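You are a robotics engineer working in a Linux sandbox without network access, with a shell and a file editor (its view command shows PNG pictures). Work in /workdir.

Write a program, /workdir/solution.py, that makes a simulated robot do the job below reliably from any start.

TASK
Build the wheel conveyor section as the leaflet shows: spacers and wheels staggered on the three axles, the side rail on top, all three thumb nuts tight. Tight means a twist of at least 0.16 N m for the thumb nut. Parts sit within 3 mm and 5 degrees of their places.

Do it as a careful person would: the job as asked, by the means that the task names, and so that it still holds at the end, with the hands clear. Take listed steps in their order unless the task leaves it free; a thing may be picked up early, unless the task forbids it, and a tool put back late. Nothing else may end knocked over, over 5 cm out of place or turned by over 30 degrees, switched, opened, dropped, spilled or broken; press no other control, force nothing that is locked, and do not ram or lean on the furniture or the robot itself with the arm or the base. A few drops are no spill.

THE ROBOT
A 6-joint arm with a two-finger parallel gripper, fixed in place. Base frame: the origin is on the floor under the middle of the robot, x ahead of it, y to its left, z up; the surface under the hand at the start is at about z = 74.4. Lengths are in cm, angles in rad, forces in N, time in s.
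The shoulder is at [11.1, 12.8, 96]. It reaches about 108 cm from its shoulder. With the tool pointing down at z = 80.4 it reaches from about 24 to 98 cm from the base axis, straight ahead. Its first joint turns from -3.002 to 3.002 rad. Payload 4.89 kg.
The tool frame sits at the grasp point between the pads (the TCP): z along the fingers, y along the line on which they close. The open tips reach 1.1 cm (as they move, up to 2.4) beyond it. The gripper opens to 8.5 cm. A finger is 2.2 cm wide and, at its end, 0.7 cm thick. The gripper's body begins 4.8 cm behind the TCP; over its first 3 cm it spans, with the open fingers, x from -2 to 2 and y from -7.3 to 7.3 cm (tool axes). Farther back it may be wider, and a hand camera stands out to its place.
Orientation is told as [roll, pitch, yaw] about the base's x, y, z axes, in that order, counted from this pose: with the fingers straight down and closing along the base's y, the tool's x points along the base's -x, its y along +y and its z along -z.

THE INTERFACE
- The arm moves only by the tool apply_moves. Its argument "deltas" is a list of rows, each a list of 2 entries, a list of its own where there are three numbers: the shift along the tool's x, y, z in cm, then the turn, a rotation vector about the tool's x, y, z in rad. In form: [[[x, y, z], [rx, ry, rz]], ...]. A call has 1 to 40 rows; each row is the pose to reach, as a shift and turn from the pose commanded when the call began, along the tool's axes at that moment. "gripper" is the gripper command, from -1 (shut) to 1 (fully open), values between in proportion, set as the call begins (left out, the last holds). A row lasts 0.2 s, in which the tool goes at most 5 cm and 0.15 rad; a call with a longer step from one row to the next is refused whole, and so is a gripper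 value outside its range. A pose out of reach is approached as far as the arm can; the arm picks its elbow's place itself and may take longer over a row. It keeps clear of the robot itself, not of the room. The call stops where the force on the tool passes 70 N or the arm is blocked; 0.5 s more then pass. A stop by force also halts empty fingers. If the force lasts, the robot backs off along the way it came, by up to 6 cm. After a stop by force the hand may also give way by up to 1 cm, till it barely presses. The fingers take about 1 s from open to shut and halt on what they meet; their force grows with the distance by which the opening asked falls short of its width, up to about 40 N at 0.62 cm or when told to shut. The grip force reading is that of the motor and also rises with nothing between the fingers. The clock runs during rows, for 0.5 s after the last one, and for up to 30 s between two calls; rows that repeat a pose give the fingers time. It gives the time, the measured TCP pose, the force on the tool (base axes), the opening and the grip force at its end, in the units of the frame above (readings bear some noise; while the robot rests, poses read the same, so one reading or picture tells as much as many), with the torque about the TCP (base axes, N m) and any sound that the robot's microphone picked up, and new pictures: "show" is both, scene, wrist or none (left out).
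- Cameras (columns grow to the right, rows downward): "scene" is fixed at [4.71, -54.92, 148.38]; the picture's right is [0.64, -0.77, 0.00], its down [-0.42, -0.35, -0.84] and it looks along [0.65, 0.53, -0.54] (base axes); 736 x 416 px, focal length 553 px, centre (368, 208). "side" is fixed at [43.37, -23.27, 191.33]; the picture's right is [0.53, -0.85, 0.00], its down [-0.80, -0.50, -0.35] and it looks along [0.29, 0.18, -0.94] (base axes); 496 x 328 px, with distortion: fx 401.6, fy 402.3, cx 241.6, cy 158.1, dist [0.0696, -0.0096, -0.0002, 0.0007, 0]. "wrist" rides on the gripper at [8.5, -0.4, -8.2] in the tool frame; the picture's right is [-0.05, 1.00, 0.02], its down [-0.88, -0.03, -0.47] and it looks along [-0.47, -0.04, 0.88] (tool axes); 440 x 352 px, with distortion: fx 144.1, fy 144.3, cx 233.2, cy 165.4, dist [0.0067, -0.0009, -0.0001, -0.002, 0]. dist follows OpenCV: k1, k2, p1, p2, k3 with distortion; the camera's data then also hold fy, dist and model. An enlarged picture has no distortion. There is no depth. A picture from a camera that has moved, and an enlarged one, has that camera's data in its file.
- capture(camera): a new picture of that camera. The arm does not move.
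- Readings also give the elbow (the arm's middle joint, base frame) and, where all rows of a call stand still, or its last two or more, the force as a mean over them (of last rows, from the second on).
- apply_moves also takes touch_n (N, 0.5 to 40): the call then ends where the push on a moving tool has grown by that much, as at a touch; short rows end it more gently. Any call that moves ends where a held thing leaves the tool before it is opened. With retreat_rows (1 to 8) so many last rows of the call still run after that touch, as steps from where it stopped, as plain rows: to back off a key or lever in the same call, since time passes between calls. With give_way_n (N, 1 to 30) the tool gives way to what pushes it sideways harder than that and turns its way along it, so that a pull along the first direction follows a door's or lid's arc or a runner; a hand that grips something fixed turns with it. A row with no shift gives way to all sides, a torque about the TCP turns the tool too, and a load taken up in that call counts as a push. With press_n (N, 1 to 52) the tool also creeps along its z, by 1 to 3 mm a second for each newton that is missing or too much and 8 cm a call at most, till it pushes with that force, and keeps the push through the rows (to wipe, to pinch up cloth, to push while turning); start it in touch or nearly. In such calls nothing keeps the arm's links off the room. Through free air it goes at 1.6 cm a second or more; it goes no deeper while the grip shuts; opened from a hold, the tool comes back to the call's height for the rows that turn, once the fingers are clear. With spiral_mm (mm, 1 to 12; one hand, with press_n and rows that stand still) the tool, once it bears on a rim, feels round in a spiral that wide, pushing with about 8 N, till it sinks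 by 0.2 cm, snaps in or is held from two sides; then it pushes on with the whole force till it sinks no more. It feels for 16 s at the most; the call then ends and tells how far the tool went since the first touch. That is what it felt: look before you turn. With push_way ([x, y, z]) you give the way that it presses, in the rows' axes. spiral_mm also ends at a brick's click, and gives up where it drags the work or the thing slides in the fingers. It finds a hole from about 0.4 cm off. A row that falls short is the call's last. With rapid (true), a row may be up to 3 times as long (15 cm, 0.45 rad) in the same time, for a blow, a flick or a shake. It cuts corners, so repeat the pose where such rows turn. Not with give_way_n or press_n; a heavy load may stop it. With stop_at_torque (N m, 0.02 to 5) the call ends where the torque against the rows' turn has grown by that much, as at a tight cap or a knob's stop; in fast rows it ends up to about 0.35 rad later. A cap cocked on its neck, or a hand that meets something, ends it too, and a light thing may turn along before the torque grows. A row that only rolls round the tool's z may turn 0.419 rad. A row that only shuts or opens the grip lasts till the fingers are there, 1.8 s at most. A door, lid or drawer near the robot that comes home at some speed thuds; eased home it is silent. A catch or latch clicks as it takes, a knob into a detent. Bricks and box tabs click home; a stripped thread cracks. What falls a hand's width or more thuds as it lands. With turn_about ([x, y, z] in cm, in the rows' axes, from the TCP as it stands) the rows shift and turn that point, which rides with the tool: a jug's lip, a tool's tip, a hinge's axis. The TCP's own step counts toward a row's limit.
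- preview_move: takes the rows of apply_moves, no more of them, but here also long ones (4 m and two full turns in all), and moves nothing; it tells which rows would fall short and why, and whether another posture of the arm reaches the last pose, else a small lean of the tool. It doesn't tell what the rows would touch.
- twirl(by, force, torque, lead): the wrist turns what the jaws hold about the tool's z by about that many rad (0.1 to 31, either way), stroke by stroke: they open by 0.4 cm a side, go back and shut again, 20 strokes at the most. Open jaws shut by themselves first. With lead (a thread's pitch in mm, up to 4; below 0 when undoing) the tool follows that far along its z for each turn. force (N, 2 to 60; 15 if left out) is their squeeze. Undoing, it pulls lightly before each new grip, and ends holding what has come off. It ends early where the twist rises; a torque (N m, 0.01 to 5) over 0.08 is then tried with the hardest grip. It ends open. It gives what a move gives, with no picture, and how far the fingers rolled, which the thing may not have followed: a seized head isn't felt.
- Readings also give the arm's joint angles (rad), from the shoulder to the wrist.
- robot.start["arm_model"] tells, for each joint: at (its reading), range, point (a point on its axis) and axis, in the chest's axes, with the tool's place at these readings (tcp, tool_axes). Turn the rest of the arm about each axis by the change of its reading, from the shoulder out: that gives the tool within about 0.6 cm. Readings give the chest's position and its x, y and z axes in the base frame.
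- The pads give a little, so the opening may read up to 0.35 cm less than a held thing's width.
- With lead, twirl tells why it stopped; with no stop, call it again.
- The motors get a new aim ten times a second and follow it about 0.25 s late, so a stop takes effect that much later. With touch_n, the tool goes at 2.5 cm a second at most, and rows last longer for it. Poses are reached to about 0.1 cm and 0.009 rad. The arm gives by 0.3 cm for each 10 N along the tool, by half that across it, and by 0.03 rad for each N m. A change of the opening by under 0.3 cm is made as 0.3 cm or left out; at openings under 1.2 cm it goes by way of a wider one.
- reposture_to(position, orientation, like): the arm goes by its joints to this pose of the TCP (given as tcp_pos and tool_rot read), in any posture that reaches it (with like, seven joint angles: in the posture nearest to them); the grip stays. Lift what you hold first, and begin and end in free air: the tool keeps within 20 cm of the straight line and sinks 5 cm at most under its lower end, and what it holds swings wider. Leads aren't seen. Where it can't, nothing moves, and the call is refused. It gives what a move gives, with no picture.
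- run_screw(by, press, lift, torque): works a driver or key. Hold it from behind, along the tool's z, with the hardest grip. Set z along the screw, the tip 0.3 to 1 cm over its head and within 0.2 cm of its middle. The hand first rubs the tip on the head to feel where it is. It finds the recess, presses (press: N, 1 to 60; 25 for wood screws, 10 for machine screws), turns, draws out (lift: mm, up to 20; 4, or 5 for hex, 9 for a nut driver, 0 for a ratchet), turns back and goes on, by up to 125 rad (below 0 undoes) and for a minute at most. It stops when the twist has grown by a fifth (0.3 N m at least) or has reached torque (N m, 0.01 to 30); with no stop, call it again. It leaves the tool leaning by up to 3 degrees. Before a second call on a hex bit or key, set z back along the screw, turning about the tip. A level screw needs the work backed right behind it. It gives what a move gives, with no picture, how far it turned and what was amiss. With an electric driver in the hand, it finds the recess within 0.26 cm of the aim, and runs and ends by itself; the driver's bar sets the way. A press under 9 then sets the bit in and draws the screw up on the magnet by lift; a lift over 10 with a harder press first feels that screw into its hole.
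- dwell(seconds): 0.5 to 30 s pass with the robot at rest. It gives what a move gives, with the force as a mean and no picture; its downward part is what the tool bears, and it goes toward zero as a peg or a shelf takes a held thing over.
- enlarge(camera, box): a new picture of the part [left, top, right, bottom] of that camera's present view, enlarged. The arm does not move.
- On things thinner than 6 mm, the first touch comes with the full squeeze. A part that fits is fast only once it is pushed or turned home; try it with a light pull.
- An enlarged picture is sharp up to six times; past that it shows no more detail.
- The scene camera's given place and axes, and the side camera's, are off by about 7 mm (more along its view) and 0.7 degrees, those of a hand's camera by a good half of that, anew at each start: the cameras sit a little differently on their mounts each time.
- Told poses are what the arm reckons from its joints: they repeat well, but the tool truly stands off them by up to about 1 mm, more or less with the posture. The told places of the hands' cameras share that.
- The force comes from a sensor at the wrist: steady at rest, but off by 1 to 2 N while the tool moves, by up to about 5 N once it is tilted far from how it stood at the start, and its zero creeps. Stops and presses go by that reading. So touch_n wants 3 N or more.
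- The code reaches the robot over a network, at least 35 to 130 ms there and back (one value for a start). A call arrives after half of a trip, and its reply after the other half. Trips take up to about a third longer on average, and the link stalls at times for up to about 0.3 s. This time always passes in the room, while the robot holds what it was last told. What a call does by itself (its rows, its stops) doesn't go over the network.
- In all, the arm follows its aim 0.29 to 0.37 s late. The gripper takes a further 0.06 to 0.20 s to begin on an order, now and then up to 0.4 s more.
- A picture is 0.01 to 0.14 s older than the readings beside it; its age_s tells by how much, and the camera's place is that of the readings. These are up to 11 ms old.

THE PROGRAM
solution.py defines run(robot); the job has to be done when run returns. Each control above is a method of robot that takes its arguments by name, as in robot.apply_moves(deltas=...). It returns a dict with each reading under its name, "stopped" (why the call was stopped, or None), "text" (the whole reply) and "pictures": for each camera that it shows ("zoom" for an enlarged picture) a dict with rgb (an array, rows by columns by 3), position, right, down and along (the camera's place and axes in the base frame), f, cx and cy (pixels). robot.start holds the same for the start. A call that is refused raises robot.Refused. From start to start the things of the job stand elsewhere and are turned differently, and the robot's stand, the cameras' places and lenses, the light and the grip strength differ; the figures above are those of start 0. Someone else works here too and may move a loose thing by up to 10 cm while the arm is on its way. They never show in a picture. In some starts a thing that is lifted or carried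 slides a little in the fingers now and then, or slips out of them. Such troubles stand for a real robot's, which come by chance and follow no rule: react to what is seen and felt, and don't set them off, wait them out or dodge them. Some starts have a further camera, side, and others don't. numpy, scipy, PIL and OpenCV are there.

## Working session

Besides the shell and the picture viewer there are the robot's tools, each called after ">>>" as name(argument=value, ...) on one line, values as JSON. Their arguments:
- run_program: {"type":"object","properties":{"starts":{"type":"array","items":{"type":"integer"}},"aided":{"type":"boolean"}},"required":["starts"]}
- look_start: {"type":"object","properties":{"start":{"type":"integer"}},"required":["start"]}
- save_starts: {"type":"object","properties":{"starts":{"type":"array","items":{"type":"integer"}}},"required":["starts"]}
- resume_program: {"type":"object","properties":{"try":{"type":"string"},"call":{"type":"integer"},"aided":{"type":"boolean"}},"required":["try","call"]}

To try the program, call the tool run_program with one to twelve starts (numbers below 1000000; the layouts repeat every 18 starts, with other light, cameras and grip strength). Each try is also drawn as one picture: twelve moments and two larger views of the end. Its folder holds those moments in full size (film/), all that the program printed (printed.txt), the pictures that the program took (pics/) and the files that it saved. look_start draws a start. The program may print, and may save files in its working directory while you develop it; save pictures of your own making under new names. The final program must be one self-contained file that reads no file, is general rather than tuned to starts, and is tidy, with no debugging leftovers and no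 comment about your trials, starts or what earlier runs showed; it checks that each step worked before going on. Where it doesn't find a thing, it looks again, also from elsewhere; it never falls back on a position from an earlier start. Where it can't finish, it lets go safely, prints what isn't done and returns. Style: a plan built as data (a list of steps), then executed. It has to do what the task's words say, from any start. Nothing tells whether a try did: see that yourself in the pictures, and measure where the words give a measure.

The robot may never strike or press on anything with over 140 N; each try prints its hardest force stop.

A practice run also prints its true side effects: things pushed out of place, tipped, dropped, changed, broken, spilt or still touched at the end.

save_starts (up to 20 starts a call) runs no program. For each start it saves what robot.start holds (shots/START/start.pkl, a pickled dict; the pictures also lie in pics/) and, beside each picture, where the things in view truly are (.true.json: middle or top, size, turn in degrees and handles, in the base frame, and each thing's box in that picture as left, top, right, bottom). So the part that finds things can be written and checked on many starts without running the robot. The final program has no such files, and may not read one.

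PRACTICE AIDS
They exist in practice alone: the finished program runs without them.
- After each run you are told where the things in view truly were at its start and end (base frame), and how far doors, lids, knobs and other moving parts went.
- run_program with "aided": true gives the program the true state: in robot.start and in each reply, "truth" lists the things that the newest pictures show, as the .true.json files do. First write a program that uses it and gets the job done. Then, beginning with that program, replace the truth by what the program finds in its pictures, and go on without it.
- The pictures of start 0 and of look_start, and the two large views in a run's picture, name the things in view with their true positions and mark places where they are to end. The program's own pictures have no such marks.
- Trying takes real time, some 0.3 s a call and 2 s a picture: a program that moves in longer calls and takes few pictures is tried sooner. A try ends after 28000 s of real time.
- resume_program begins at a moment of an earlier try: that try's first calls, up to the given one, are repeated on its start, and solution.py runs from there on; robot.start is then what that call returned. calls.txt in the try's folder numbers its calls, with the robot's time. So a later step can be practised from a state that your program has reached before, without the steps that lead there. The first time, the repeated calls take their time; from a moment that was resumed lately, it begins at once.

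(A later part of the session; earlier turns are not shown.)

```bash
cd /workdir && cat src/c_arm.py src/d_bench.py
```

```text
# ---------------------------------------------------------------- the arm

FULL_OPENING = 8.5
FINGER_HALF_WIDTH = 1.1
PALM_DEPTH = 4.8
LINK_RADIUS = 6.0


def finger_reach(width):
    """How far the fingertips stand beyond the TCP at this opening."""
    return np.sqrt(5.7 ** 2 - (width / 2 - 0.63) ** 2) - 3.3


def finger_boxes(width):
    """Opposite corners of the pads, the fingers and the knuckles, in the tool frame."""
    y, z, x = width / 2, finger_reach(width), FINGER_HALF_WIDTH
    boxes = [((-x, y, z - 0.6), (x, y + 0.75, z)),
             ((-x, y, z - 3.8), (x, y + 1.45, z - 0.6)),
             ((-1.9, 0.7 * y, -4.7), (1.9, y + 3.2, z - 3.9))]
    return [np.array(box) * [1, side, 1] for box in boxes for side in (-1, 1)]


BODY_BOX = np.array([(-2.0, -6.9, -9.8), (2.0, 6.9, -PALM_DEPTH)])
BACK_BOX = np.array([(-5.5, -2.0, -11.9), (-3.0, 2.0, -7.9)])


def box_skin(box, spacing):
    """Points on the faces of a box."""
    low, high = box.min(0), box.max(0)
    points = lattice(*(np.linspace(a, b, int(np.ceil((b - a) / spacing)) + 1) for a, b in zip(low, high)))
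    return points[(np.isclose(points, low) | np.isclose(points, high)).any(1)]


class Arm:
    """Moves the tool to poses in the base frame and takes the hand camera's pictures."""

    def __init__(self, robot):
        self.robot = robot
        self.read(robot.start)
        self.aim = self.pose
        self.correction = np.zeros(6)
        self.lens = View(robot.capture(camera="wrist")["pictures"]["wrist"])
        self.lens.told = self.axes.T @ (self.lens.eye - self.pos), self.axes.T @ self.lens.axes
        self.lens.correct(self.correction)

        model = robot.start["arm_model"]
        point, axis = np.array(model["point"]), np.array(model["axis"])
        wrist = point[5] + axis[5] * ((point[6] - point[5]) @ axis[5])
        self.shoulder = np.array(robot.start["chest position"]) + point[0]
        self.length = sum(norm(np.cross(point[b] - point[a], axis[1])) for a, b in ((1, 3), (3, 4)))
        self.side_offset = (wrist - point[0]) @ axis[1]
        self.wrist_offset = abs((wrist - point[4]) @ axis[5])
        self.tool_length = norm(np.array(model["tcp"]) - wrist)

    @property
    def pose(self):
        return self.pos, self.axes

    def read(self, reply):
        self.pos = np.array(reply["tcp_pos"], float)
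        self.axes = Rotation.from_euler("xyz", reply["tool_rot"]).as_matrix() @ TOOL_DOWN
        self.force = np.array(reply.get("mean force", reply["ft_force"]), float)
        self.moment = np.array(reply["moment"], float)
        self.width = float(reply["width"])

    def recalibrate(self, correction):
        self.correction = correction
        self.lens.correct(correction)

    def bearing(self, point):
        """The first joint's angle when the wrist is over this point."""
        out = (point - self.shoulder)[:2]
        return heading(out) - np.arcsin(min(self.side_offset / norm(out), 1))

    def wrist_joints(self, pos, axes):
        """The middles of the three wrist joints, from the tool inward."""
        wrist = pos - self.tool_length * axes[:, 2]
        side = turn(self.bearing(wrist) * UP)[:, 1]
        bend = wrist - self.wrist_offset * unit(np.cross(axes[:, 2], side))
        return np.array([wrist, bend, bend - self.side_offset * side])

    def attitude(self, pos, axes):
        """The tool's tilt vector and its yaw, counted the way that the last joint can go."""
        tilt = swing(-UP, axes[:, 2])
        bearing = self.bearing(pos - self.tool_length * axes[:, 2])
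        return tilt, bearing + wrap(heading(-turn(-tilt) @ axes[:, 0]) - bearing)

    def stretch(self, pos, axes):
        """Rises through 0 to 1 as the arm comes to its full length."""
        return (norm(self.wrist_joints(pos, axes)[2] - self.shoulder) / self.length - 0.96) / 0.032

    def within_reach(self, pos, axes):
        """The place, drawn toward the shoulder if it is too far out."""
        while self.stretch(pos, axes) > 1:
            pos = pos + 0.3 * unit(at_height(self.shoulder - pos, 0))
        return pos

    def strain(self, pos, axes):
        """0 for an easy pose, rising to 1 at the limits of the arm."""
        wrist, bend, inner = self.wrist_joints(pos, axes)
        roll = np.arctan2((wrist - bend) @ axes[:, 1], (bend - wrist) @ axes[:, 0])
        yaw = self.attitude(pos, axes)[1] - self.bearing(wrist)
        return max(0.0, self.stretch(pos, axes),
                   (23 - norm(inner - self.shoulder)) / 6,
                   (max(abs(roll), abs(yaw)) - 2.75) / 0.2,
                   abs(roll + yaw) - 2,
                   (abs(axes[:, 2] @ unit(bend - inner)) - 0.7) / 0.2)

    def links(self, pos, axes):
        """Points along the middle of the wrist and, at its lowest, the forearm."""
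        wrist, bend, inner = self.wrist_joints(pos, axes)
        joints = [wrist, bend, inner, inner + 35 * unit(self.shoulder - inner) + 3 * UP]
        return np.vstack([np.linspace(a, b, 7) for a, b in zip(joints, joints[1:])])

    @functools.lru_cache(maxsize=None)
    def skin(self, width):
        """Points on the hand in the tool frame, and the room that each one needs."""
        fingers = finger_boxes(width)
        camera = box_skin(np.array([(-1.4, -1.4, -2.9), (1.4, 1.4, 0.0)]), 1.0) @ self.lens.axes.T + self.lens.eye
        bracket = segment((3.7, 0, -11.2), camera.mean(0), 5)[0]
        barrel = [arc(3.8, z, count=18)[0] for z in np.arange(-9.8, -20, -1.6)]
        tips = np.vstack([box_skin(box, 0.75) for box in fingers[:4]])
        rest = np.vstack([box_skin(box, 1.4) for box in fingers[4:] + [BODY_BOX, BACK_BOX]]
                         + barrel + [camera, bracket])
        return np.vstack([tips, rest]), np.r_[np.full(len(tips), 0.15), np.full(len(rest), 0.6)]

    def follow(self, poses, **options):
        """Runs through the poses, a row each. Returns whether a touch ended the move."""
        while poses:
            pos, axes = self.aim
            rows = [[(p - pos) @ axes, turn_vector(axes.T @ a)] for p, a in poses[:40]]
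            rows = list(itertools.takewhile(lambda row: norm(row[1]) < 2.8, rows))
            reply = self.robot.apply_moves(deltas=np.array(rows).tolist(), **options)
            self.read(reply)
            self.aim, poses = poses[len(rows) - 1], poses[len(rows):]
            stopped = str(reply["stopped"] or "")
            if "as much as was asked" in stopped:
                way = unit(self.aim[0] - pos)
                self.aim = pos + way * ((self.pos - pos) @ way), self.aim[1]
                return True
            if stopped or "out of reach" in reply["text"]:
                self.aim = self.pose
                raise Mishap(stopped.split(";")[0] or "a pose was out of reach")
        return False

    def glide(self, poses, step=3.5, rest=0, **options):
        """Follows a finely drawn path, starting and ending softly."""
        poses = [self.aim] + poses
        places = np.array([p for p, _ in poses])
        turns = [turn_vector(b[1] @ a[1].T) for a, b in zip(poses, poses[1:])]
        rows = np.maximum(norm(np.diff(places, axis=0)) / step, norm(np.array(turns)) / 0.13)
        clock = np.r_[0, np.cumsum(rows + 1e-6)]
        paces = np.ones(int(np.ceil(clock[-1])))
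        if step > 1 and clock[-1] > 0.3:
            paces = np.r_[0.3, 0.65, paces[1:], 0.65, 0.3]
        path = []
        for where in np.interp(np.cumsum(paces) / paces.sum() * clock[-1], clock, np.arange(len(poses))):
            i = min(int(where), len(turns) - 1)
            share = where - i
            path.append((places[i] + share * (places[i + 1] - places[i]), turn(share * turns[i]) @ poses[i][1]))
        return self.follow(path + path[-1:] * rest, **options)

    def move(self, pos, axes=None, **options):
        return self.glide([(pos, self.aim[1] if axes is None else axes)], **options)

    def trim(self, pos, axes):
        """Goes to a pose in free air and works off what error the readings show."""
        for _ in range(3):
            self.move(pos, axes, step=1.0, rest=2)
            if norm(self.pos - pos) < 0.08 and norm(turn_vector(self.axes @ axes.T)) < 0.005:
                return
            self.aim = self.pose

    def grip(self, width):
        command = float(np.clip(2 * width / FULL_OPENING - 1, -1, 1))
        self.follow([self.aim], gripper=command)
        for _ in range(4):
            before = self.width
            if abs(before - width) < 0.2:
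                break
            self.follow([self.aim])
            if abs(self.width - before) < 0.05:
                break

    def twirl(self, **options):
        """Twirls what is between the fingers. Returns whether it came to a stop."""
        reply = self.robot.twirl(**options)
        self.read(reply)
        self.aim = self.pose
        return "stopped" in reply["text"]

    def picture(self, box):
        box = [int(round(edge)) for edge in box]
        view = View(self.robot.enlarge(camera="wrist", box=box)["pictures"]["zoom"], self.correction)
        view.hide(self.outline())
        return view

    def faces(self, point):
        """Whether the point lies in the hand camera's field."""
        pixel = self.lens.project((point - self.pos) @ self.axes)
        return bool(np.all(pixel > 10) and np.all(pixel < self.lens.size - 10))

    def look(self, point, radius):
        """An enlarged picture of the ball with this radius about the point."""
        lens = self.lens
        ball = unit(lattice(*[(-1, 0, 1)] * 3)) * radius
        pixels = np.clip(lens.project((point + ball - self.pos) @ self.axes), 0, lens.size)
        half = lens.size / 2 * np.clip((np.ptp(pixels, axis=0) / lens.size).max(), 1 / 6, 1)
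        middle = np.clip((pixels.min(0) + pixels.max(0)) / 2, half, lens.size - half)
        return self.picture([*(middle - half), *(middle + half)])

    def tiles(self):
        """Overlapping enlarged pictures of the camera's field ahead of the palm."""
        for corner in lattice((0, 0.3, 0.6), (0, 0.22, 0.44)):
            yield self.picture([*(corner * self.lens.size), *((corner + 0.4) * self.lens.size)])

    def outline(self):
        """Hulls of the parts of the hand that its camera can see."""
        boxes = finger_boxes(self.width) + [BODY_BOX]
        return [self.pos + (box.mean(0) + CUBE * (np.ptp(box, axis=0) / 2 + 0.1)) @ self.axes.T for box in boxes]


# ---------------------------------------------------------------- the bench

class Bench:
    """What is known of the table, the fixture, the leaflet and the parts."""

    def __init__(self):
        self.origin = np.array([0.0, 0.0, ROUGH_TABLE_Z])
        self.axes = np.eye(3)
        self.scale = 1.0
        self.tints = {}
        self.axles = []
        self.leaflet = []
        self.loose = []
        self.mounted = []
        self.nuts = {}
        self.seats = [BED_HEIGHT] * 3

    @property
    def table(self):
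        return self.origin[2]

    @property
    def facing(self):
        """The yaw at which the hand looks squarely at the fixture from the robot's side."""
        return heading(-self.axes[:, 1])

    def set_fixture(self, middle, direction):
        """The fixture's frame: x along the axles to the robot's left, y toward the robot."""
        self.origin = at_height(middle, self.table)
        self.axes = turn(direction * UP)
        if self.axes[:, 1] @ middle > 0:
            self.axes = turn((direction + np.pi) * UP)

    def point(self, left, front, height):
        return self.origin + self.axes @ np.array([left, front, height], float)

    def piece(self, kind, left, height):
        """A solid on the fixture's middle line, its foot at this height; both unscaled."""
        middle = self.point(left * self.scale, 0, (height + HALF_SIZE[kind][2]) * self.scale)
        return Solid(kind, middle, self.axes, self.scale)

    def base(self):
        pedestals = [self.piece("pedestal", side * 12.2, 0) for side in (-1, 1)]
        return [self.piece("plate", 0, 0), self.piece("tabs", 0, 0)] + pedestals

    def bed(self):
        return self.piece(RAIL, 0, BED_HEIGHT - 2 * HALF_SIZE[RAIL][2])

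    def clamps(self):
        return [self.piece("clamp", side * 13.0, 0) for side in (-1, 1)]

    def assume_axles(self, scale):
        """Stands the axles where they would be in a kit of this scale."""
        middle = TIP_HEIGHT - HALF_SIZE["axle"][2]
        self.axles = [Solid("axle", self.point(k * AXLE_PITCH * self.scale, 0, middle * scale), self.axes, scale)
                      for k in (-1, 0, 1)]

    def assembly(self):
        return self.axles + self.mounted + list(self.nuts.values())

    def obstacles(self, without=()):
        fixture = self.base() + [self.bed()] + self.clamps()
        return [s for s in fixture + self.assembly() + self.leaflet + self.loose if s not in without]

    def clearance(self, points):
        return np.min([solid.distance(points) for solid in self.obstacles()], 0)

    def place_of(self, kind, axle):
        """Where the next part on this axle is to sit."""
        drop = (TIP_HEIGHT - self.seats[axle] - HALF_SIZE[kind][2]) * self.scale
        return Solid(kind, self.axles[axle].top - drop * UP, self.axes, self.scale)

    def add_mounted(self, kind, axle):
        self.mounted.append(self.place_of(kind, axle))
        for index in range(3) if kind == RAIL else [axle]:
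            self.seats[index] += 2 * HALF_SIZE[kind][2]

    def learn_tints(self, view):
        """Takes the colours of the table, the plate and the bare metal from a view of the fixture."""
        patches = {"table": lattice(span(24, 1), (-12, -9, 9, 12), [0]),
                   "blue": lattice(span(14, 0.5), (3.0, 3.3), [0.8]),
                   "grey": lattice(span(10, 0.5), (-0.5, 0, 0.5), [BED_HEIGHT])}
        for name, points in patches.items():
            pixels = view.project(self.origin + self.scale * points @ self.axes.T)
            self.tints[name] = np.median(log_tones(sample(view.image, pixels))[1], 0)

    def colours(self, view):
        """Sorts the view's pixels by colour."""
        light, tint = log_tones(view.image)
        table, grey = self.tints["table"], self.tints["grey"]
        to_table, to_grey, to_blue = (norm(tint - self.tints[name]) for name in ("table", "grey", "blue"))
        bare = to_table < np.minimum(to_grey, 0.15)
        light = light - np.percentile(light[bare] if bare.mean() > 0.05 else light, 60)
        warm = tint[..., 0] > max(table[0], grey[0]) + 0.18
        green = (tint[..., 0] < min(table[0], grey[0]) - 0.15) & (tint[..., 1] < grey[1] - 0.14)
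        plain = ~warm & ~green & (to_grey < to_blue)
        dark = plain & ((light < -0.75) | (light < -0.4) & (to_grey < to_table))
        return {"table": bare & ~dark, "warm": warm, "green": green, "dark": dark,
                "grey": plain & (to_grey < to_table) & (light > -0.7)}

    def interpret(self, view):
        """Gives the view a map for each colour: 1 on loose things, 0 where unknown, else -1."""
        view.hide([s.moved(growth=0.02).corners(whole=True) for s in self.assembly()])
        alike = {"dark": self.clamps(), "grey": [self.bed()] + self.clamps() + self.base()[1:2]}
        for name, mask in self.colours(view).items():
            unknown = view.cover.copy()
            known = self.base() + [self.bed()] + self.clamps() if name == "table" else alike.get(name, [])
            for solid in known + self.leaflet:
                if view.depth(solid.corners()).min() > 1:
                    fill_hull(unknown, view.project(solid.corners()))
            mask = cv2.morphologyEx((mask & (unknown == 0)).astype(np.uint8), cv2.MORPH_OPEN, disc(3))
            if name != "table":
                cv2.drawContours(mask, outer_contours(mask), -1, 1, cv2.FILLED)
            view.masks[name] = (2 * mask.astype(np.float32) - 1) * (unknown == 0)
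        return view

    def resting_poses(self, kind, place):
        """The ways that a part can rest on the table, in groups that differ only in yaw."""
        yaws = [turn(a * UP) for a in np.arange(0, np.pi, np.pi / (60 if kind == RAIL else 12))]
        on_side = [yaw @ turn([np.pi / 2, 0, 0]) for yaw in yaws]
        groups = [yaws if kind == RAIL else yaws[:1], on_side]
        if kind == NUT:
            groups += [[axes * [1, -1, -1] for axes in group] for group in groups]
        groups = [[Solid(kind, place, axes, self.scale) for axes in group] for group in groups]
        return [[s.moved((self.table - group[0].lowest) * UP) for s in group] for group in groups]

    def detect(self, view, kinds):
        """The loose parts of these kinds in an interpreted view, taken to rest on the table."""
        found = []
        for colour in sorted({COLOUR[kind] for kind in kinds}):
            same = [kind for kind in COLOUR if COLOUR[kind] == colour]
            least, widest = (30, 45) if RAIL in same else (1.5, 20)
            for contour in outer_contours(view.masks[colour] > 0):
                shape = view.on_level(contour[:, 0], self.table)
                place = (shape.min(0) + shape.max(0)) / 2
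                extent = np.ptp(shape, axis=0).max()
                near = unit(view.eye - place)[2] > 0.45 and norm(place[:2]) < 115
                if near and extent < widest and cv2.contourArea(shape[:, :2].astype(np.float32)) > least:
                    found += self._explain_patch(view, same, contour, place, extent)
        return [part for part in found if part.kind in kinds]

    def _explain_patch(self, view, kinds, contour, place, extent):
        """Covers one coloured patch with the outlines of parts, seen on the table's plane."""
        step, margin = (0.3, 9) if RAIL in kinds else (0.1, 2.5)
        ticks = span(extent / 2 + margin, step)
        ground = (place + lattice(ticks, ticks, [0])).reshape(len(ticks), len(ticks), 3)
        own = cv2.drawContours(np.zeros_like(view.cover), [contour], -1, 1, cv2.FILLED)
        evidence = sample(np.minimum(view.masks[COLOUR[kinds[0]]], own), view.project(ground), outside=0)
        bare = sample(view.masks["table"], view.project(ground), outside=0)

        def shadow(solid, about, size):
            points = view.on_level(view.project(solid.corners()), self.table) - about
            return fill_hull(np.zeros((size, size), np.float32), points[:, 1::-1] / step + size // 2)

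        def match(solid):
            stencil = shadow(solid, solid.centre, 2 * int((norm(solid.half) + 5) / step) + 1)
            _, gain, _, (j, i) = cv2.minMaxLoc(cv2.filter2D(evidence, -1, stencil, borderType=cv2.BORDER_REPLICATE))
            return gain, gain / stencil.sum(), solid.moved(at_height(ground[i, j] - solid.centre, 0))

        def best_match(group):
            return match(max(map(match, group), key=lambda found: found[0])[2])

        parts = []
        for _ in range(4):
            if (evidence > 0.5).sum() * step ** 2 < 1.5:
                break
            matches = [best_match(group) for kind in kinds for group in self.resting_poses(kind, place)]
            matches = [found for found in matches if found[1] > 0.4]
            if not matches:
                break
            most = max(found[0] for found in matches)
            fits = [(gain / most, fit(solid, [view], (0.5, 0.5, 0.02), (0, 0, 0.2)))
                    for gain, _, solid in matches if gain > 0.7 * most]
            part = max(fits, key=lambda f: 0.5 * f[0] + f[1].quality + 0.1 * (f[1].axis[2] > 0.9))[1]
            inside = shadow(part, place, len(ticks))
            around = bare[cv2.dilate(inside, disc(17)) > cv2.dilate(inside, disc(7))]
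            evidence[cv2.dilate(inside, disc(5)) > 0] = -0.2
            pixels = view.project(part.corners())
            framed = np.all(pixels > 0) and np.all(pixels < view.size)
            if framed and part.quality > 0.45 and around.size and (around < -0.5).mean() < 0.6:
                if min(solid.distance(part.corners()).min() for solid in self.base()) < -0.15:
                    part.quality = min(part.quality, SURE)
                parts.append(part)
        return parts

    def revise(self, view, kinds=tuple(COLOUR)):
        """Brings the list of loose parts up to date with an interpreted view."""
        def gone(part):
            points = part.centre + 0.7 * (part.corners() - part.centre)
            return sample(view.masks[COLOUR[part.kind]], view.project(points), outside=0).mean() < -0.5

        self.loose = [part for part in self.loose if not gone(part)]
        found = self.detect(view, kinds)
        for part in found:
            if all(part.quality > min(old.quality, 0.8) for old in self.twins(part)):
                self.note(part)
        return found

    def twins(self, part):
        """The listed parts that this one would overlap."""
        return [old for old in self.loose if COLOUR[old.kind] == COLOUR[part.kind]
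                and min(old.distance(part.centre), part.distance(old.centre)) < 0.4]

    def note(self, part):
        twins = self.twins(part)
        self.loose = [old for old in self.loose if old not in twins] + [part]

    def forget(self, part):
        self.loose = [old for old in self.loose if old is not part]

    def find_leaflet(self, view):
        """Finds the leaflet by the straight foot of its paper. Returns whether it did."""
        step = 0.25
        lefts, backs = span(50, step), np.arange(10, 50, step)
        ground = (self.origin + lattice(lefts, -backs, [0]) @ self.axes.T).reshape(len(lefts), len(backs), 3)
        colours = self.colours(view)
        paper = ~(colours["table"] | colours["warm"] | colours["dark"]) & (view.cover == 0)
        paper = (sample(paper.astype(np.float32), view.project(ground), outside=0) > 0.5).astype(np.uint8)
        cv2.drawContours(paper, outer_contours(paper), -1, 1, cv2.FILLED)
        paper = cv2.morphologyEx(cv2.morphologyEx(paper, cv2.MORPH_CLOSE, disc(5)), cv2.MORPH_OPEN, np.ones((3, 25)))
        foot = np.c_[lefts, -backs[paper.argmax(1)]][paper.any(1)]
        lines = [foot[np.abs((foot - a) @ (unit(b - a)[::-1] * [1, -1])) < 0.5]
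                 for a, b in itertools.combinations(foot[::12], 2)]
        foot = max(lines, key=len, default=[])
        if len(foot) * step < 25:
            return False
        foot = max(np.split(foot, np.nonzero(np.diff(foot[:, 0]) > 8)[0] + 1), key=len)
        ends = [self.point(x, np.polyval(np.polyfit(*foot.T, 1), x), 0) for x in foot[[0, -1], 0]]
        width = norm(ends[1] - ends[0]) + 1.5
        axes = turn(heading(ends[0] - ends[1]) * UP) @ turn([np.pi / 3, 0, 0])
        middle = np.mean(ends, 0) + axes[:, 1] * HALF_SIZE["leaflet"][1] * width
        self.leaflet = [Solid("leaflet", middle, axes, width)]
        return True
```

```bash
cd /workdir && cat src/e_planner.py src/f_scout.py src/h_plan.py
```

```text
# ---------------------------------------------------------------- planning moves

Grasp = namedtuple("Grasp", "pos axes width opening")

CARRY_HEIGHT = 6.0
STEEPEST_LEAN = 0.97


def cheapest(options, surcharge):
    """The best of some (cost, option) pairs once a slowly computed surcharge is added."""
    chosen, least = None, np.inf
    for cost, option in sorted(options, key=lambda pair: pair[0]):
        if cost >= least:
            break
        cost += surcharge(option)
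        if cost < least:
            chosen, least = option, cost
    return chosen


def crowding(room):
    """The cost of having only this much room."""
    return np.inf if room < 0 else max(0.0, 1.5 - room)


class Planner:
    """Chooses poses and paths that the arm reaches and that keep clear of everything."""

    def __init__(self, arm, bench):
        self.arm, self.bench = arm, bench
        self.tried = []

    def room(self, pos, axes, width, held=None, without=()):
        """The room to spare around the arm and what it holds, up to 3 cm."""
        points, need = self.arm.skin(round(width, 1))
        if held:
            load = held.centre + box_skin(np.array([-held.half, held.half]), 1.0) @ held.axes.T
            points, need = np.vstack([points, load]), np.r_[need, np.zeros(len(load))]
        links = self.arm.links(pos, axes)
        points, need = np.vstack([pos + points @ axes.T, links]), np.r_[need, np.full(len(links), LINK_RADIUS)]
        least = 3.0 if np.all(points[:, 2] - need > self.bench.table) else -1.0
        for solid in self.bench.obstacles(without):
            near = norm(points - solid.centre) - need < norm(solid.half) + least
            if near.any():
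                least = min(least, (solid.distance(points[near]) - need[near]).min())
        return least

    def above(self, pos, axes, held=None):
        """The lowest place over this one that is well clear for travel."""
        lowest = (self.arm.skin(round(self.arm.width, 1))[0] @ axes[2]).min()
        if held:
            lowest = min(lowest, held.out_of(np.zeros(3), axes).lowest)
        pos = self.arm.within_reach(at_height(pos, max(pos[2], self.bench.table + CARRY_HEIGHT - lowest)), axes)
        while self.room(pos, axes, self.arm.width, held) < 1.8 and pos[2] < self.bench.table + 45:
            pos = self.arm.within_reach(pos + 1.5 * UP, axes)
        return pos

    def route(self, goal, goal_axes, held=None):
        """A path to the pose that stays low where it can and climbs over what is in the way."""
        arm = self.arm
        start = arm.aim[0]
        (tilt, yaw), (end_tilt, end_yaw) = arm.attitude(*arm.aim), arm.attitude(goal, goal_axes)
        count = 2 + int(max(norm((goal - start)[:2]) / 2.5, abs(end_yaw - yaw) / 0.2, norm(end_tilt - tilt) / 0.15))
        nearest = min(45, *(norm((end - arm.shoulder)[:2]) for end in (start, goal)))
        poses = []
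        for share in np.linspace(0, 1, count):
            axes = turn(tilt + share * (end_tilt - tilt)) @ tool_axes(yaw + share * (end_yaw - yaw))
            out = at_height(start + share * (goal - start) - arm.shoulder, 0)
            pos = at_height(arm.shoulder + unit(out) * max(norm(out), nearest), min(start[2], goal[2]))
            poses.append((self.above(pos, axes, held), axes))
        apart = np.abs(np.subtract.outer(np.arange(count), np.arange(count)))
        heights = ([pos[2] for pos, _ in poses] - 3.5 * np.maximum(apart - 1, 0)).max(1)
        poses = [(arm.within_reach(at_height(pos, z), axes), axes) for (pos, axes), z in zip(poses, heights)]
        return poses + [(goal, goal_axes)]

    def grasp_at(self, part, axes, width, play, raised=0.0):
        """The grasp with the pads as far round the part as what it rests on allows."""
        free = min(part.centre[2] - part.lowest - 0.2, 0.7) - raised
        corner = FINGER_HALF_WIDTH * abs(axes[2, 0])
        beyond = min((free - corner) / -axes[2, 2], 1.0)
        return Grasp(part.centre - (finger_reach(width) - beyond) * axes[:, 2], axes, width, width + play)

    def closing_lines(self, part):
        """The directions along which the pads may close on the part, each with its width."""
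        if part.kind == RAIL:
            lines = [(side * part.axes[:, k], 2 * part.half[k]) for k in (1, 2) for side in (1, -1)]
        else:
            level = self.bench.axes[:, 0] if abs(part.axis[2]) > 0.99 else np.cross(part.axis, UP)
            level = unit(level - (level @ part.axis) * part.axis)
            lines = [(turn(k * np.pi / 12 * part.axis) @ level, 2 * part.half[0]) for k in range(24)]
            lines += [(side * part.axis, 2 * part.half[2]) for side in (1, -1)]
        return [(line, width) for line, width in lines if abs(line[2]) < 0.75]

    def grasp(self, part):
        """The best grasp on the part, if possible one in which it can be stood on an axle."""
        options = []
        for (line, width), lean in itertools.product(self.closing_lines(part), span(0.96, 0.16)):
            down = unit(line[2] * line - UP)
            axes = turn(lean * line) @ np.c_[np.cross(line, down), line, down]
            tilt = norm(swing(-UP, axes[:, 2]))
            tilt_after = slant(right_way_up(part, axes).into(part.centre, axes))
            strain = self.arm.strain(self.grasp_at(part, axes, width, 0).pos + UP, axes)
            if strain < 1 and tilt < STEEPEST_LEAN and tilt_after < np.pi / 2 + 0.85:
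                turning = abs(wrap(heading(line) - np.pi / 2 - self.bench.facing))
                cost = 2 * tilt + (tilt_after if tilt_after < STEEPEST_LEAN else 5) + 0.8 * strain + 0.1 * turning
                options += [(cost - 0.6 * play + 2.5 * raised, self.grasp_at(part, axes, width, play, raised))
                            for play in (1.6, 0.7) for raised in (0, 0.3)]

        def surcharge(grasp):
            room = 3.0
            for rise, width in [(0, grasp.opening), (0, grasp.width)] + [(z, grasp.opening) for z in (2, 4, 7, 10, 13)]:
                pos = self.arm.within_reach(grasp.pos + rise * UP, grasp.axes)
                room = min(room, self.room(pos, grasp.axes, width, without=[part]))
                if room < 0:
                    return np.inf
            sight = np.linspace(part.centre, grasp.pos + 4 * UP + grasp.axes @ self.arm.lens.eye, 20)
            hidden = any(solid.distance(sight).min() < 0.3 for solid in self.bench.obstacles([part]))
            repeats = sum(norm(old.pos - grasp.pos) < 2 and np.trace(old.axes.T @ grasp.axes) > 2.85 for old in self.tried)
            return crowding(room) + hidden + 0.7 * repeats

        return cheapest(options, surcharge)

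    def resting_place(self, held):
        """The tool pose that sets the held part on a free spot, standing if it can, else lying."""
        bench = self.bench
        spots = bench.origin + lattice(span(44, 2), np.arange(-4, 23, 2), [0]) @ bench.axes.T
        from_arm = norm((spots - self.arm.shoulder)[:, :2])
        merit = np.minimum(bench.clearance(spots), 12) - 0.02 * norm(spots - self.arm.pos)
        spot = spots[np.argmax(merit - np.maximum(np.abs(from_arm - 60) - 15, 0))]
        options = []
        for yaw in span(2.6, 0.4):
            axes = tool_axes(bench.facing + yaw)
            axis = axes @ held.axis
            axes = turn(swing(axis, UP if slant(held) < STEEPEST_LEAN + 0.1 else unit(at_height(axis, 0)))) @ axes
            part = held.out_of(np.zeros(3), axes)
            pos = spot - at_height(part.centre, part.lowest)
            if self.arm.strain(pos, axes) < 1:
                options.append((self.arm.strain(pos, axes) + 0.2 * abs(yaw), (pos, axes)))
        upright = (spot + 3 * UP, tool_axes(bench.facing))
        return cheapest(options, lambda pose: crowding(self.room(pose[0] + UP, pose[1], self.arm.width + 1))) or upright

    def delivery(self, held, axle):
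        """The tool's axes in which the held part stands upright over the axle."""
        bench = self.bench
        options = []
        for yaw in np.arange(0, 2 * np.pi - 0.1, np.pi if held.kind == RAIL else np.pi / 6):
            axes = self.righted(held, tool_axes(bench.facing + yaw + (held.kind == RAIL) * np.pi / 2))
            pos = bench.axles[axle].top - axes @ held.bottom
            strain = self.arm.strain(pos + 3 * UP, axes)
            if strain < 1:
                options.append((strain + 0.5 * abs(wrap(yaw)), (pos - self.entry(held) * UP, axes)))
        width = 2 * held.half[1] + 1.0
        pose = cheapest(options, lambda pose: crowding(self.room(*pose, width, without=[bench.axles[axle]])))
        if pose is None:
            raise Mishap(f"the {held.kind} can't be brought onto the axle as it is held")
        return pose[1]

    def righted(self, held, axes):
        """The tool's axes nearest to these in which the held part lies as it must on the axles."""
        axes = turn(swing(axes @ held.axis, UP)) @ axes
        if held.kind == RAIL:
            axes = turn(wrap(2 * (heading(self.bench.axes[:, 0]) - heading(axes @ held.axes[:, 0]))) / 2 * UP) @ axes
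        return axes

    def entry(self, held):
        """How far the part must go over the axle's tip before it may be let go."""
        return (NUT_ENTRY if held.kind == NUT else THREAD_LENGTH + 0.6) * self.bench.scale

    def stroke(self, held, axes, axle):
        """How far the hand can take the part down the axle."""
        own = self.bench.axles[axle]
        width = round(2 * held.half[1] + 1.0, 1)
        skin = self.arm.skin(width)[0]
        body = skin[skin[:, 2] <= -PALM_DEPTH] @ axes.T
        depth = self.entry(held)
        while depth + 0.25 < (own.top - self.bench.place_of(held.kind, axle).bottom)[2]:
            pos = own.top - axes @ held.bottom - (depth + 0.2) * UP
            if own.distance(pos + body).min() < 0.55 or self.room(pos, axes, width, without=[own]) < 0.1:
                break
            depth += 0.2
        return depth


def slant(held):
    """How far the tool has to lean for the held part to be upright."""
    return np.arccos(np.clip(-held.axis[2], -1, 1))


def right_way_up(part, axes):
    """The part, named so that its top is toward the hand, if either end may be up."""
    return part.flipped() if part.kind != NUT and part.axis @ axes[:, 2] > 0 else part


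# ---------------------------------------------------------------- finding things

# Poses for calibrating the camera: left, front and height from the fixture, yaw, lean.
STATIONS = [(0, 0, 33, 0, 0), (0, -4, 26, 0, 0), (-6, -4, 24, 0, 0), (-3, 0, 24, -1.5, 0),
            (0, -2, 27, 0, -0.35), (3, 0, 24, 1.5, 0), (6, -4, 24, 0, 0), (0, 0, 24, 0, 0.35)]
# Poses for looking over the table: left and front from the fixture, and yaw.
LOOKOUTS = [(0, 10, 0), (-33, 8, 0), (33, 8, 0), (20, -8, 1.6), (0, -8, -1.6), (-20, -8, -1.6), (0, -8, 1.6),
            (-48, 18, 0), (-16, 24, 0), (16, 24, 0), (52, 18, 0), (48, -14, 0), (-44, -14, 0)]
LOOKOUT_HEIGHT = 37.0


class Scout:
    """Measures the workplace with the hand camera and keeps track of the parts."""

    def __init__(self, robot):
        self.robot = robot
        self.arm = Arm(robot)
        self.bench = Bench()
        self.planner = Planner(self.arm, self.bench)
        self.held = None
        self.last_seen = None
        self.tip_views = []
        self.wanted = Counter(itertools.chain(*LAYERS, [RAIL], [NUT] * len(AXLE_NAMES)))

    def go(self, pos, axes):
        self.arm.glide(self.planner.route(self.arm.within_reach(pos, axes), axes, self.held), rest=1)

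    def hover(self, pos, yaw, lean=0.0):
        axes = tool_axes(yaw, lean)
        self.go(self.planner.above(pos, axes), axes)

    def see(self, point, radius):
        return self.bench.interpret(self.arm.look(point, radius))

    def fixture_guesses(self):
        def plates(pictures):
            return agreed_plates([p for picture in pictures for p in blue_plates(View(picture), ROUGH_TABLE_Z + 0.8)])

        yield from plates(self.robot.start["pictures"].values())
        for bearing in (0, -0.6, -1.2, 0.6, 1.2, 1.8):
            self.hover(turn(bearing * UP) @ [62, 0, ROUGH_TABLE_Z + LOOKOUT_HEIGHT], bearing)
            yield from plates(self.robot.capture(camera="wrist")["pictures"].values())

    def find_fixture(self):
        bench = self.bench
        for middle, direction in self.fixture_guesses():
            bench.set_fixture(middle, direction)
            self.hover(bench.point(0, -4, LOOKOUT_HEIGHT), bench.facing)
            view = self.arm.look(middle, 24)
            plates = agreed_plates(blue_plates(view, middle[2]))
            if plates:
                bench.set_fixture(*plates[0])
                bench.learn_tints(view)
                bench.assume_axles(1.08)
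                return
        raise Mishap("the fixture is not in sight")

    def touch_table(self):
        """Feels the table's height on the freest spot in front of the fixture."""
        arm, bench = self.arm, self.bench
        self.hover(bench.point(0, 8, LOOKOUT_HEIGHT), bench.facing)
        view = self.see(bench.point(0, 16, 0), 26)
        spots = bench.origin + lattice(span(24, 1), np.arange(12, 23), [0]) @ bench.axes.T
        around = lattice(span(6, 0.4), span(6, 0.4), [0])
        bare = sample(view.masks["table"], view.project(spots[:, None] + around), outside=-1)
        spot = spots[np.argmax(bare @ np.exp(-norm(around) / 2) - 0.01 * norm(spots - bench.origin))]
        arm.grip(0.0)
        self.go(spot + 8 * UP, tool_axes(bench.facing))
        for depth, step, back in ((9.0, 0.3, 0.8), (1.6, 0.06, 8.0)):
            if not arm.move(arm.aim[0] - depth * UP, step=step, touch_n=3):
                raise Mishap("the fingers didn't meet the table")
            level = arm.pos[2] - finger_reach(0.0)
            arm.move(arm.aim[0] + back * UP)
        arm.grip(FULL_OPENING)
        bench.origin[2] = level
        bench.assume_axles(1.08)

    def sight_wheel(self, view, top):
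        """The wheel near this point as a camera that is not yet calibrated shows it."""
        sizes = [Solid(WHEEL, top - 0.8 * s * UP, np.eye(3), s) for s in np.arange(0.86, 1.2, 0.04)]
        shifts = lattice(span(2.4, 0.16), span(2.4, 0.16), [0])
        return fit(scan(sizes, [view], shifts, blur=0.12)[0], [view], (0.3, 0.3, 0), growth=0.05)

    def near_wheels(self):
        """The tops of the wheels around the fixture, the nearest first."""
        bench, tops = self.bench, []
        for left, front, yaw in LOOKOUTS:
            self.hover(bench.point(left, front, LOOKOUT_HEIGHT), bench.facing + yaw)
            wide = self.see(at_height(self.arm.pos, bench.table), 36)
            for contour in outer_contours(wide.masks["warm"] > 0):
                shape = wide.on_level(contour[:, 0], bench.table + 1.6)
                top = shape.mean(0)
                if 3.8 < np.ptp(shape, axis=0).max() < 8 and all(norm(top - other) > 4 for other in tops):
                    wheel = self.sight_wheel(self.arm.look(top, 4), top)
                    tops += [wheel.top] if wheel.quality > 0.65 else []
            if len(tops) >= 4:
                return sorted(tops, key=lambda top: norm(top - bench.origin))
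        raise Mishap("too few wheels are in sight")

    def calibrate(self):
        """Finds how the camera truly sits on the hand, from wheels seen from many poses."""
        arm, bench = self.arm, self.bench
        tops = np.array(self.near_wheels()[:4])
        sightings, self.tip_views = [], []
        for left, front, height, yaw, lean in STATIONS:
            self.hover(bench.point(left, front, height), bench.facing + yaw, lean)
            self.tip_views.append([arm.look(axle.top - 2 * UP, 3) for axle in bench.axles])
            for index, top in enumerate(tops):
                if arm.faces(top):
                    view = self.see(top, 4)
                    wheel = self.sight_wheel(view, top)
                    if wheel.quality > 0.65 and view.shows(wheel.corners()).mean() > 0.7:
                        sightings.append((view, index, view.project(wheel.top), wheel.scale / view.depth(wheel.top)))

        def misses(x):
            rows = []
            for view, index, pixel, size in sightings:
                view.correct(x[:6])
                top = at_height(x[7 + 2 * index:], bench.table + 1.6 * x[6])
                rows.append([*np.cross(view.ray(pixel), top - view.eye), 2 * (size * view.depth(top) - x[6])])
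            return np.array(rows).reshape(-1, 4)

        x = guess = np.r_[np.zeros(6), 1.0, tops[:, :2].ravel()]
        spread = np.r_[[0.8] * 3, [0.01] * 3, 0.1, [3] * 8]
        for loss in ("soft_l1", "cauchy"):
            x = least_squares(lambda x: np.r_[misses(x).ravel() / 0.03, (x - guess) / spread], x, loss=loss).x
        if (norm(misses(x)) < 0.1).sum() < 12:
            raise Mishap("the views of the wheels don't agree")
        arm.recalibrate(x[:6])
        bench.scale = x[6]

    def measure_axles(self):
        """Fits the axles' tips to the pictures taken while calibrating."""
        arm, bench = self.arm, self.bench
        self.find_fixture()
        bench.assume_axles(bench.scale)
        axles = []
        for axle, views in zip(bench.axles, zip(*self.tip_views)):
            for view in views:
                view.correct(arm.correction)
            axle = scan([axle], views, lattice(span(1.4, 0.08), span(1.4, 0.08), [0]), blur=0.08)[0]
            axle = scan([axle], views, lattice(span(0.12, 0.03), span(0.12, 0.03), span(0.4, 0.05)), blur=0.03)[0]
            axles.append(fit(axle, views, (0.1, 0.1, 0.1), reaches=(0.05, 0.04, 0.04)))
        right, middle, left = (axle.top for axle in axles)
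        scale = norm(left - right) / (2 * AXLE_PITCH)
        if norm((left + right) / 2 - middle) > 0.15 or abs(scale - bench.scale) > 0.02:
            raise Mishap("the axles' tips don't lie as they must")
        bench.scale, bench.axles = scale, axles
        bench.set_fixture(middle, heading(left - right))

    def find_leaflet(self):
        arm, bench = self.arm, self.bench
        for left, front, lean in ((0, 4, -0.55), (-10, 0, -0.7), (10, 8, -0.4)):
            self.hover(bench.point(left, front, LOOKOUT_HEIGHT), bench.facing, lean)
            if bench.find_leaflet(arm.look(bench.point(0, -25, 0), 34)):
                return

    def missing(self):
        """The parts that are still wanted but not known to lie anywhere."""
        return self.wanted - Counter(part.kind for part in self.bench.loose if part.quality > SURE)

    def examine(self, view):
        """Notes the parts in a view, with a closer look at those that are unclear."""
        for part in self.bench.revise(view):
            if part in self.bench.loose and part.quality < 0.8:
                self.bench.forget(part)
                self.bench.revise(self.see(part.centre, norm(part.half) + 3))

    def look_around(self, pos, yaw):
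        self.hover(pos, yaw)
        for view in self.arm.tiles():
            self.examine(self.bench.interpret(view))
            if not self.missing():
                return
        if RAIL in self.missing():
            self.examine(self.see(at_height(self.arm.pos, self.bench.table), 34))

    def circle(self, middle, radius):
        """Views of a place from four sides."""
        views = []
        for yaw in self.bench.facing + np.array([-2.2, -0.7, 0.7, 2.2]):
            self.hover(at_height(middle + 8 * tool_axes(yaw)[:, 0], self.bench.table + 25), yaw)
            views.append(self.arm.look(middle, radius))
            views[-1].hide([part.moved(growth=0.1).corners() for part in self.bench.loose if part.quality > SURE])
        return [self.bench.interpret(view) for view in views]

    def likeliest_place(self, kind, views, middle, radius):
        """The free point near the middle where the views show this part's colour, if any."""
        bench = self.bench
        ground = at_height(middle, bench.table) + lattice(span(radius, 0.3), span(radius, 0.3), [0])
        points = ground + np.arange(0.7, min(middle[2] - bench.table + radius, 19), 0.3)[:, None, None] * UP
        votes = sum(colour_votes(views, COLOUR[kind], points, k * HALF_SIZE[kind][1]) for k in (0.8, 1.6)) / 2
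        points, votes = points[votes > 0.1], votes[votes > 0.1]
        free = bench.clearance(points) > 0.4
        return points[free][votes[free].argmax()] if free.any() else None

    def study(self, kind, place):
        """Finds the pose of a part that doesn't rest flat on the table."""
        bench = self.bench
        views = self.circle(place, norm(np.array(HALF_SIZE[kind])) + 2.5)
        if kind == RAIL:
            guesses = [Solid(kind, place, turn(yaw * UP) @ turn([0, pitch, 0]) @ turn([roll, 0, 0]), bench.scale)
                       for yaw, pitch, roll in lattice(np.arange(0, np.pi, 0.05), span(0.08, 0.08), [0])]
        else:
            place = self.likeliest_place(kind, views, place, 3)
            if place is None:
                return
            axes = directions(140)[:140 if kind == NUT else 70]
            guesses = [Solid(kind, place, turn(swing(UP, axis)), bench.scale) for axis in axes]
        guesses = scan(guesses, views, lattice(*[span(1.0, 0.33)] * 3), blur=0.2, by_colour=True)
        part = best(fit(guess, views, [0.5] * 3, [0.3] * 3, reaches=(0.4, 0.25, 0.12, 0.06, 0.06)) for guess in guesses[:10])
        L('   study', place, part)  #D
        if part.quality > 0.5:
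            part.quality = max(part.quality, 0.8)
            bench.note(part)

    def search_near(self, middle, radius):
        """Looks for missing parts that may lie on the fixture or on one another."""
        views = self.circle(at_height(middle, self.bench.table + 5), radius)
        for kind in self.missing():
            place = self.likeliest_place(kind, views, at_height(middle, self.bench.table + 5), radius)
            L('   search_near', kind, place)  #D
            if place is not None:
                self.study(kind, place)

    def glance(self, place):
        self.hover(at_height(place, self.bench.table + 28), self.bench.facing)
        self.examine(self.see(at_height(place, self.bench.table), 24 if RAIL in self.missing() else 15))

    def take_stock(self):
        """Looks from place after place until every part still wanted is accounted for."""
        bench = self.bench
        searches = [(self.look_around, bench.point(left, front, LOOKOUT_HEIGHT), bench.facing + yaw)
                    for left, front, yaw in LOOKOUTS]
        if self.last_seen is not None:
            searches.sort(key=lambda search: norm(search[1] - self.last_seen))
            searches[:1] = [(self.glance, self.last_seen), (self.search_near, self.last_seen, 14), searches[0]]
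        searches += [(self.search_near, bench.point(left, 0, 0), 14) for left in (-10, 10)]
        for search, *arguments in searches:
            if not self.missing():
                return
            self.arm.grip(FULL_OPENING)
            search(*arguments)
# ---------------------------------------------------------------- the plan

Step = namedtuple("Step", "goal action arguments", defaults=[()])
ATTEMPTS = 10


def build_plan():
    plan = [Step("find the fixture", Fitter.find_fixture),
            Step("feel the table's height", Fitter.touch_table),
            Step("find the leaflet", Fitter.find_leaflet),
            Step("calibrate the hand camera", Fitter.calibrate),
            Step("measure the axles", Fitter.measure_axles),
            Step("find the parts", Fitter.take_stock)]
    for level, layer in enumerate(LAYERS, 1):
        plan += [Step(f"put a {kind} on the {AXLE_NAMES[axle]} axle (layer {level})", Fitter.mount, (kind, axle))
                 for axle, kind in enumerate(layer)]
    plan.append(Step("put the side rail on top", Fitter.mount, (RAIL, 1)))
    for axle, name in enumerate(AXLE_NAMES):
        plan.append(Step(f"set a thumb nut on the {name} axle", Fitter.mount, (NUT, axle)))
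        plan.append(Step(f"tighten the {name} thumb nut", Fitter.tighten, (axle,)))
    return plan + [Step("take the hand clear", Fitter.withdraw)]


def carry_out(step, fitter):
    """Tries a step until it has worked. Returns whether it did."""
    for attempt in range(ATTEMPTS):
        try:
            if attempt:
                fitter.recover()
            step.action(fitter, *step.arguments)
            return True
        except (Mishap, fitter.robot.Refused) as mishap:
            print(f"{step.goal}: {mishap}")
    return False


def run(robot):
    fitter = Fitter(robot)
    plan = build_plan()
    for done, step in enumerate(plan):
        if not carry_out(step, fitter):
            carry_out(plan[-1], fitter)
            print("Not done:", "; ".join(left.goal for left in plan[done:-1]))
            return
    print("The conveyor section is built and its thumb nuts are tight.")
```

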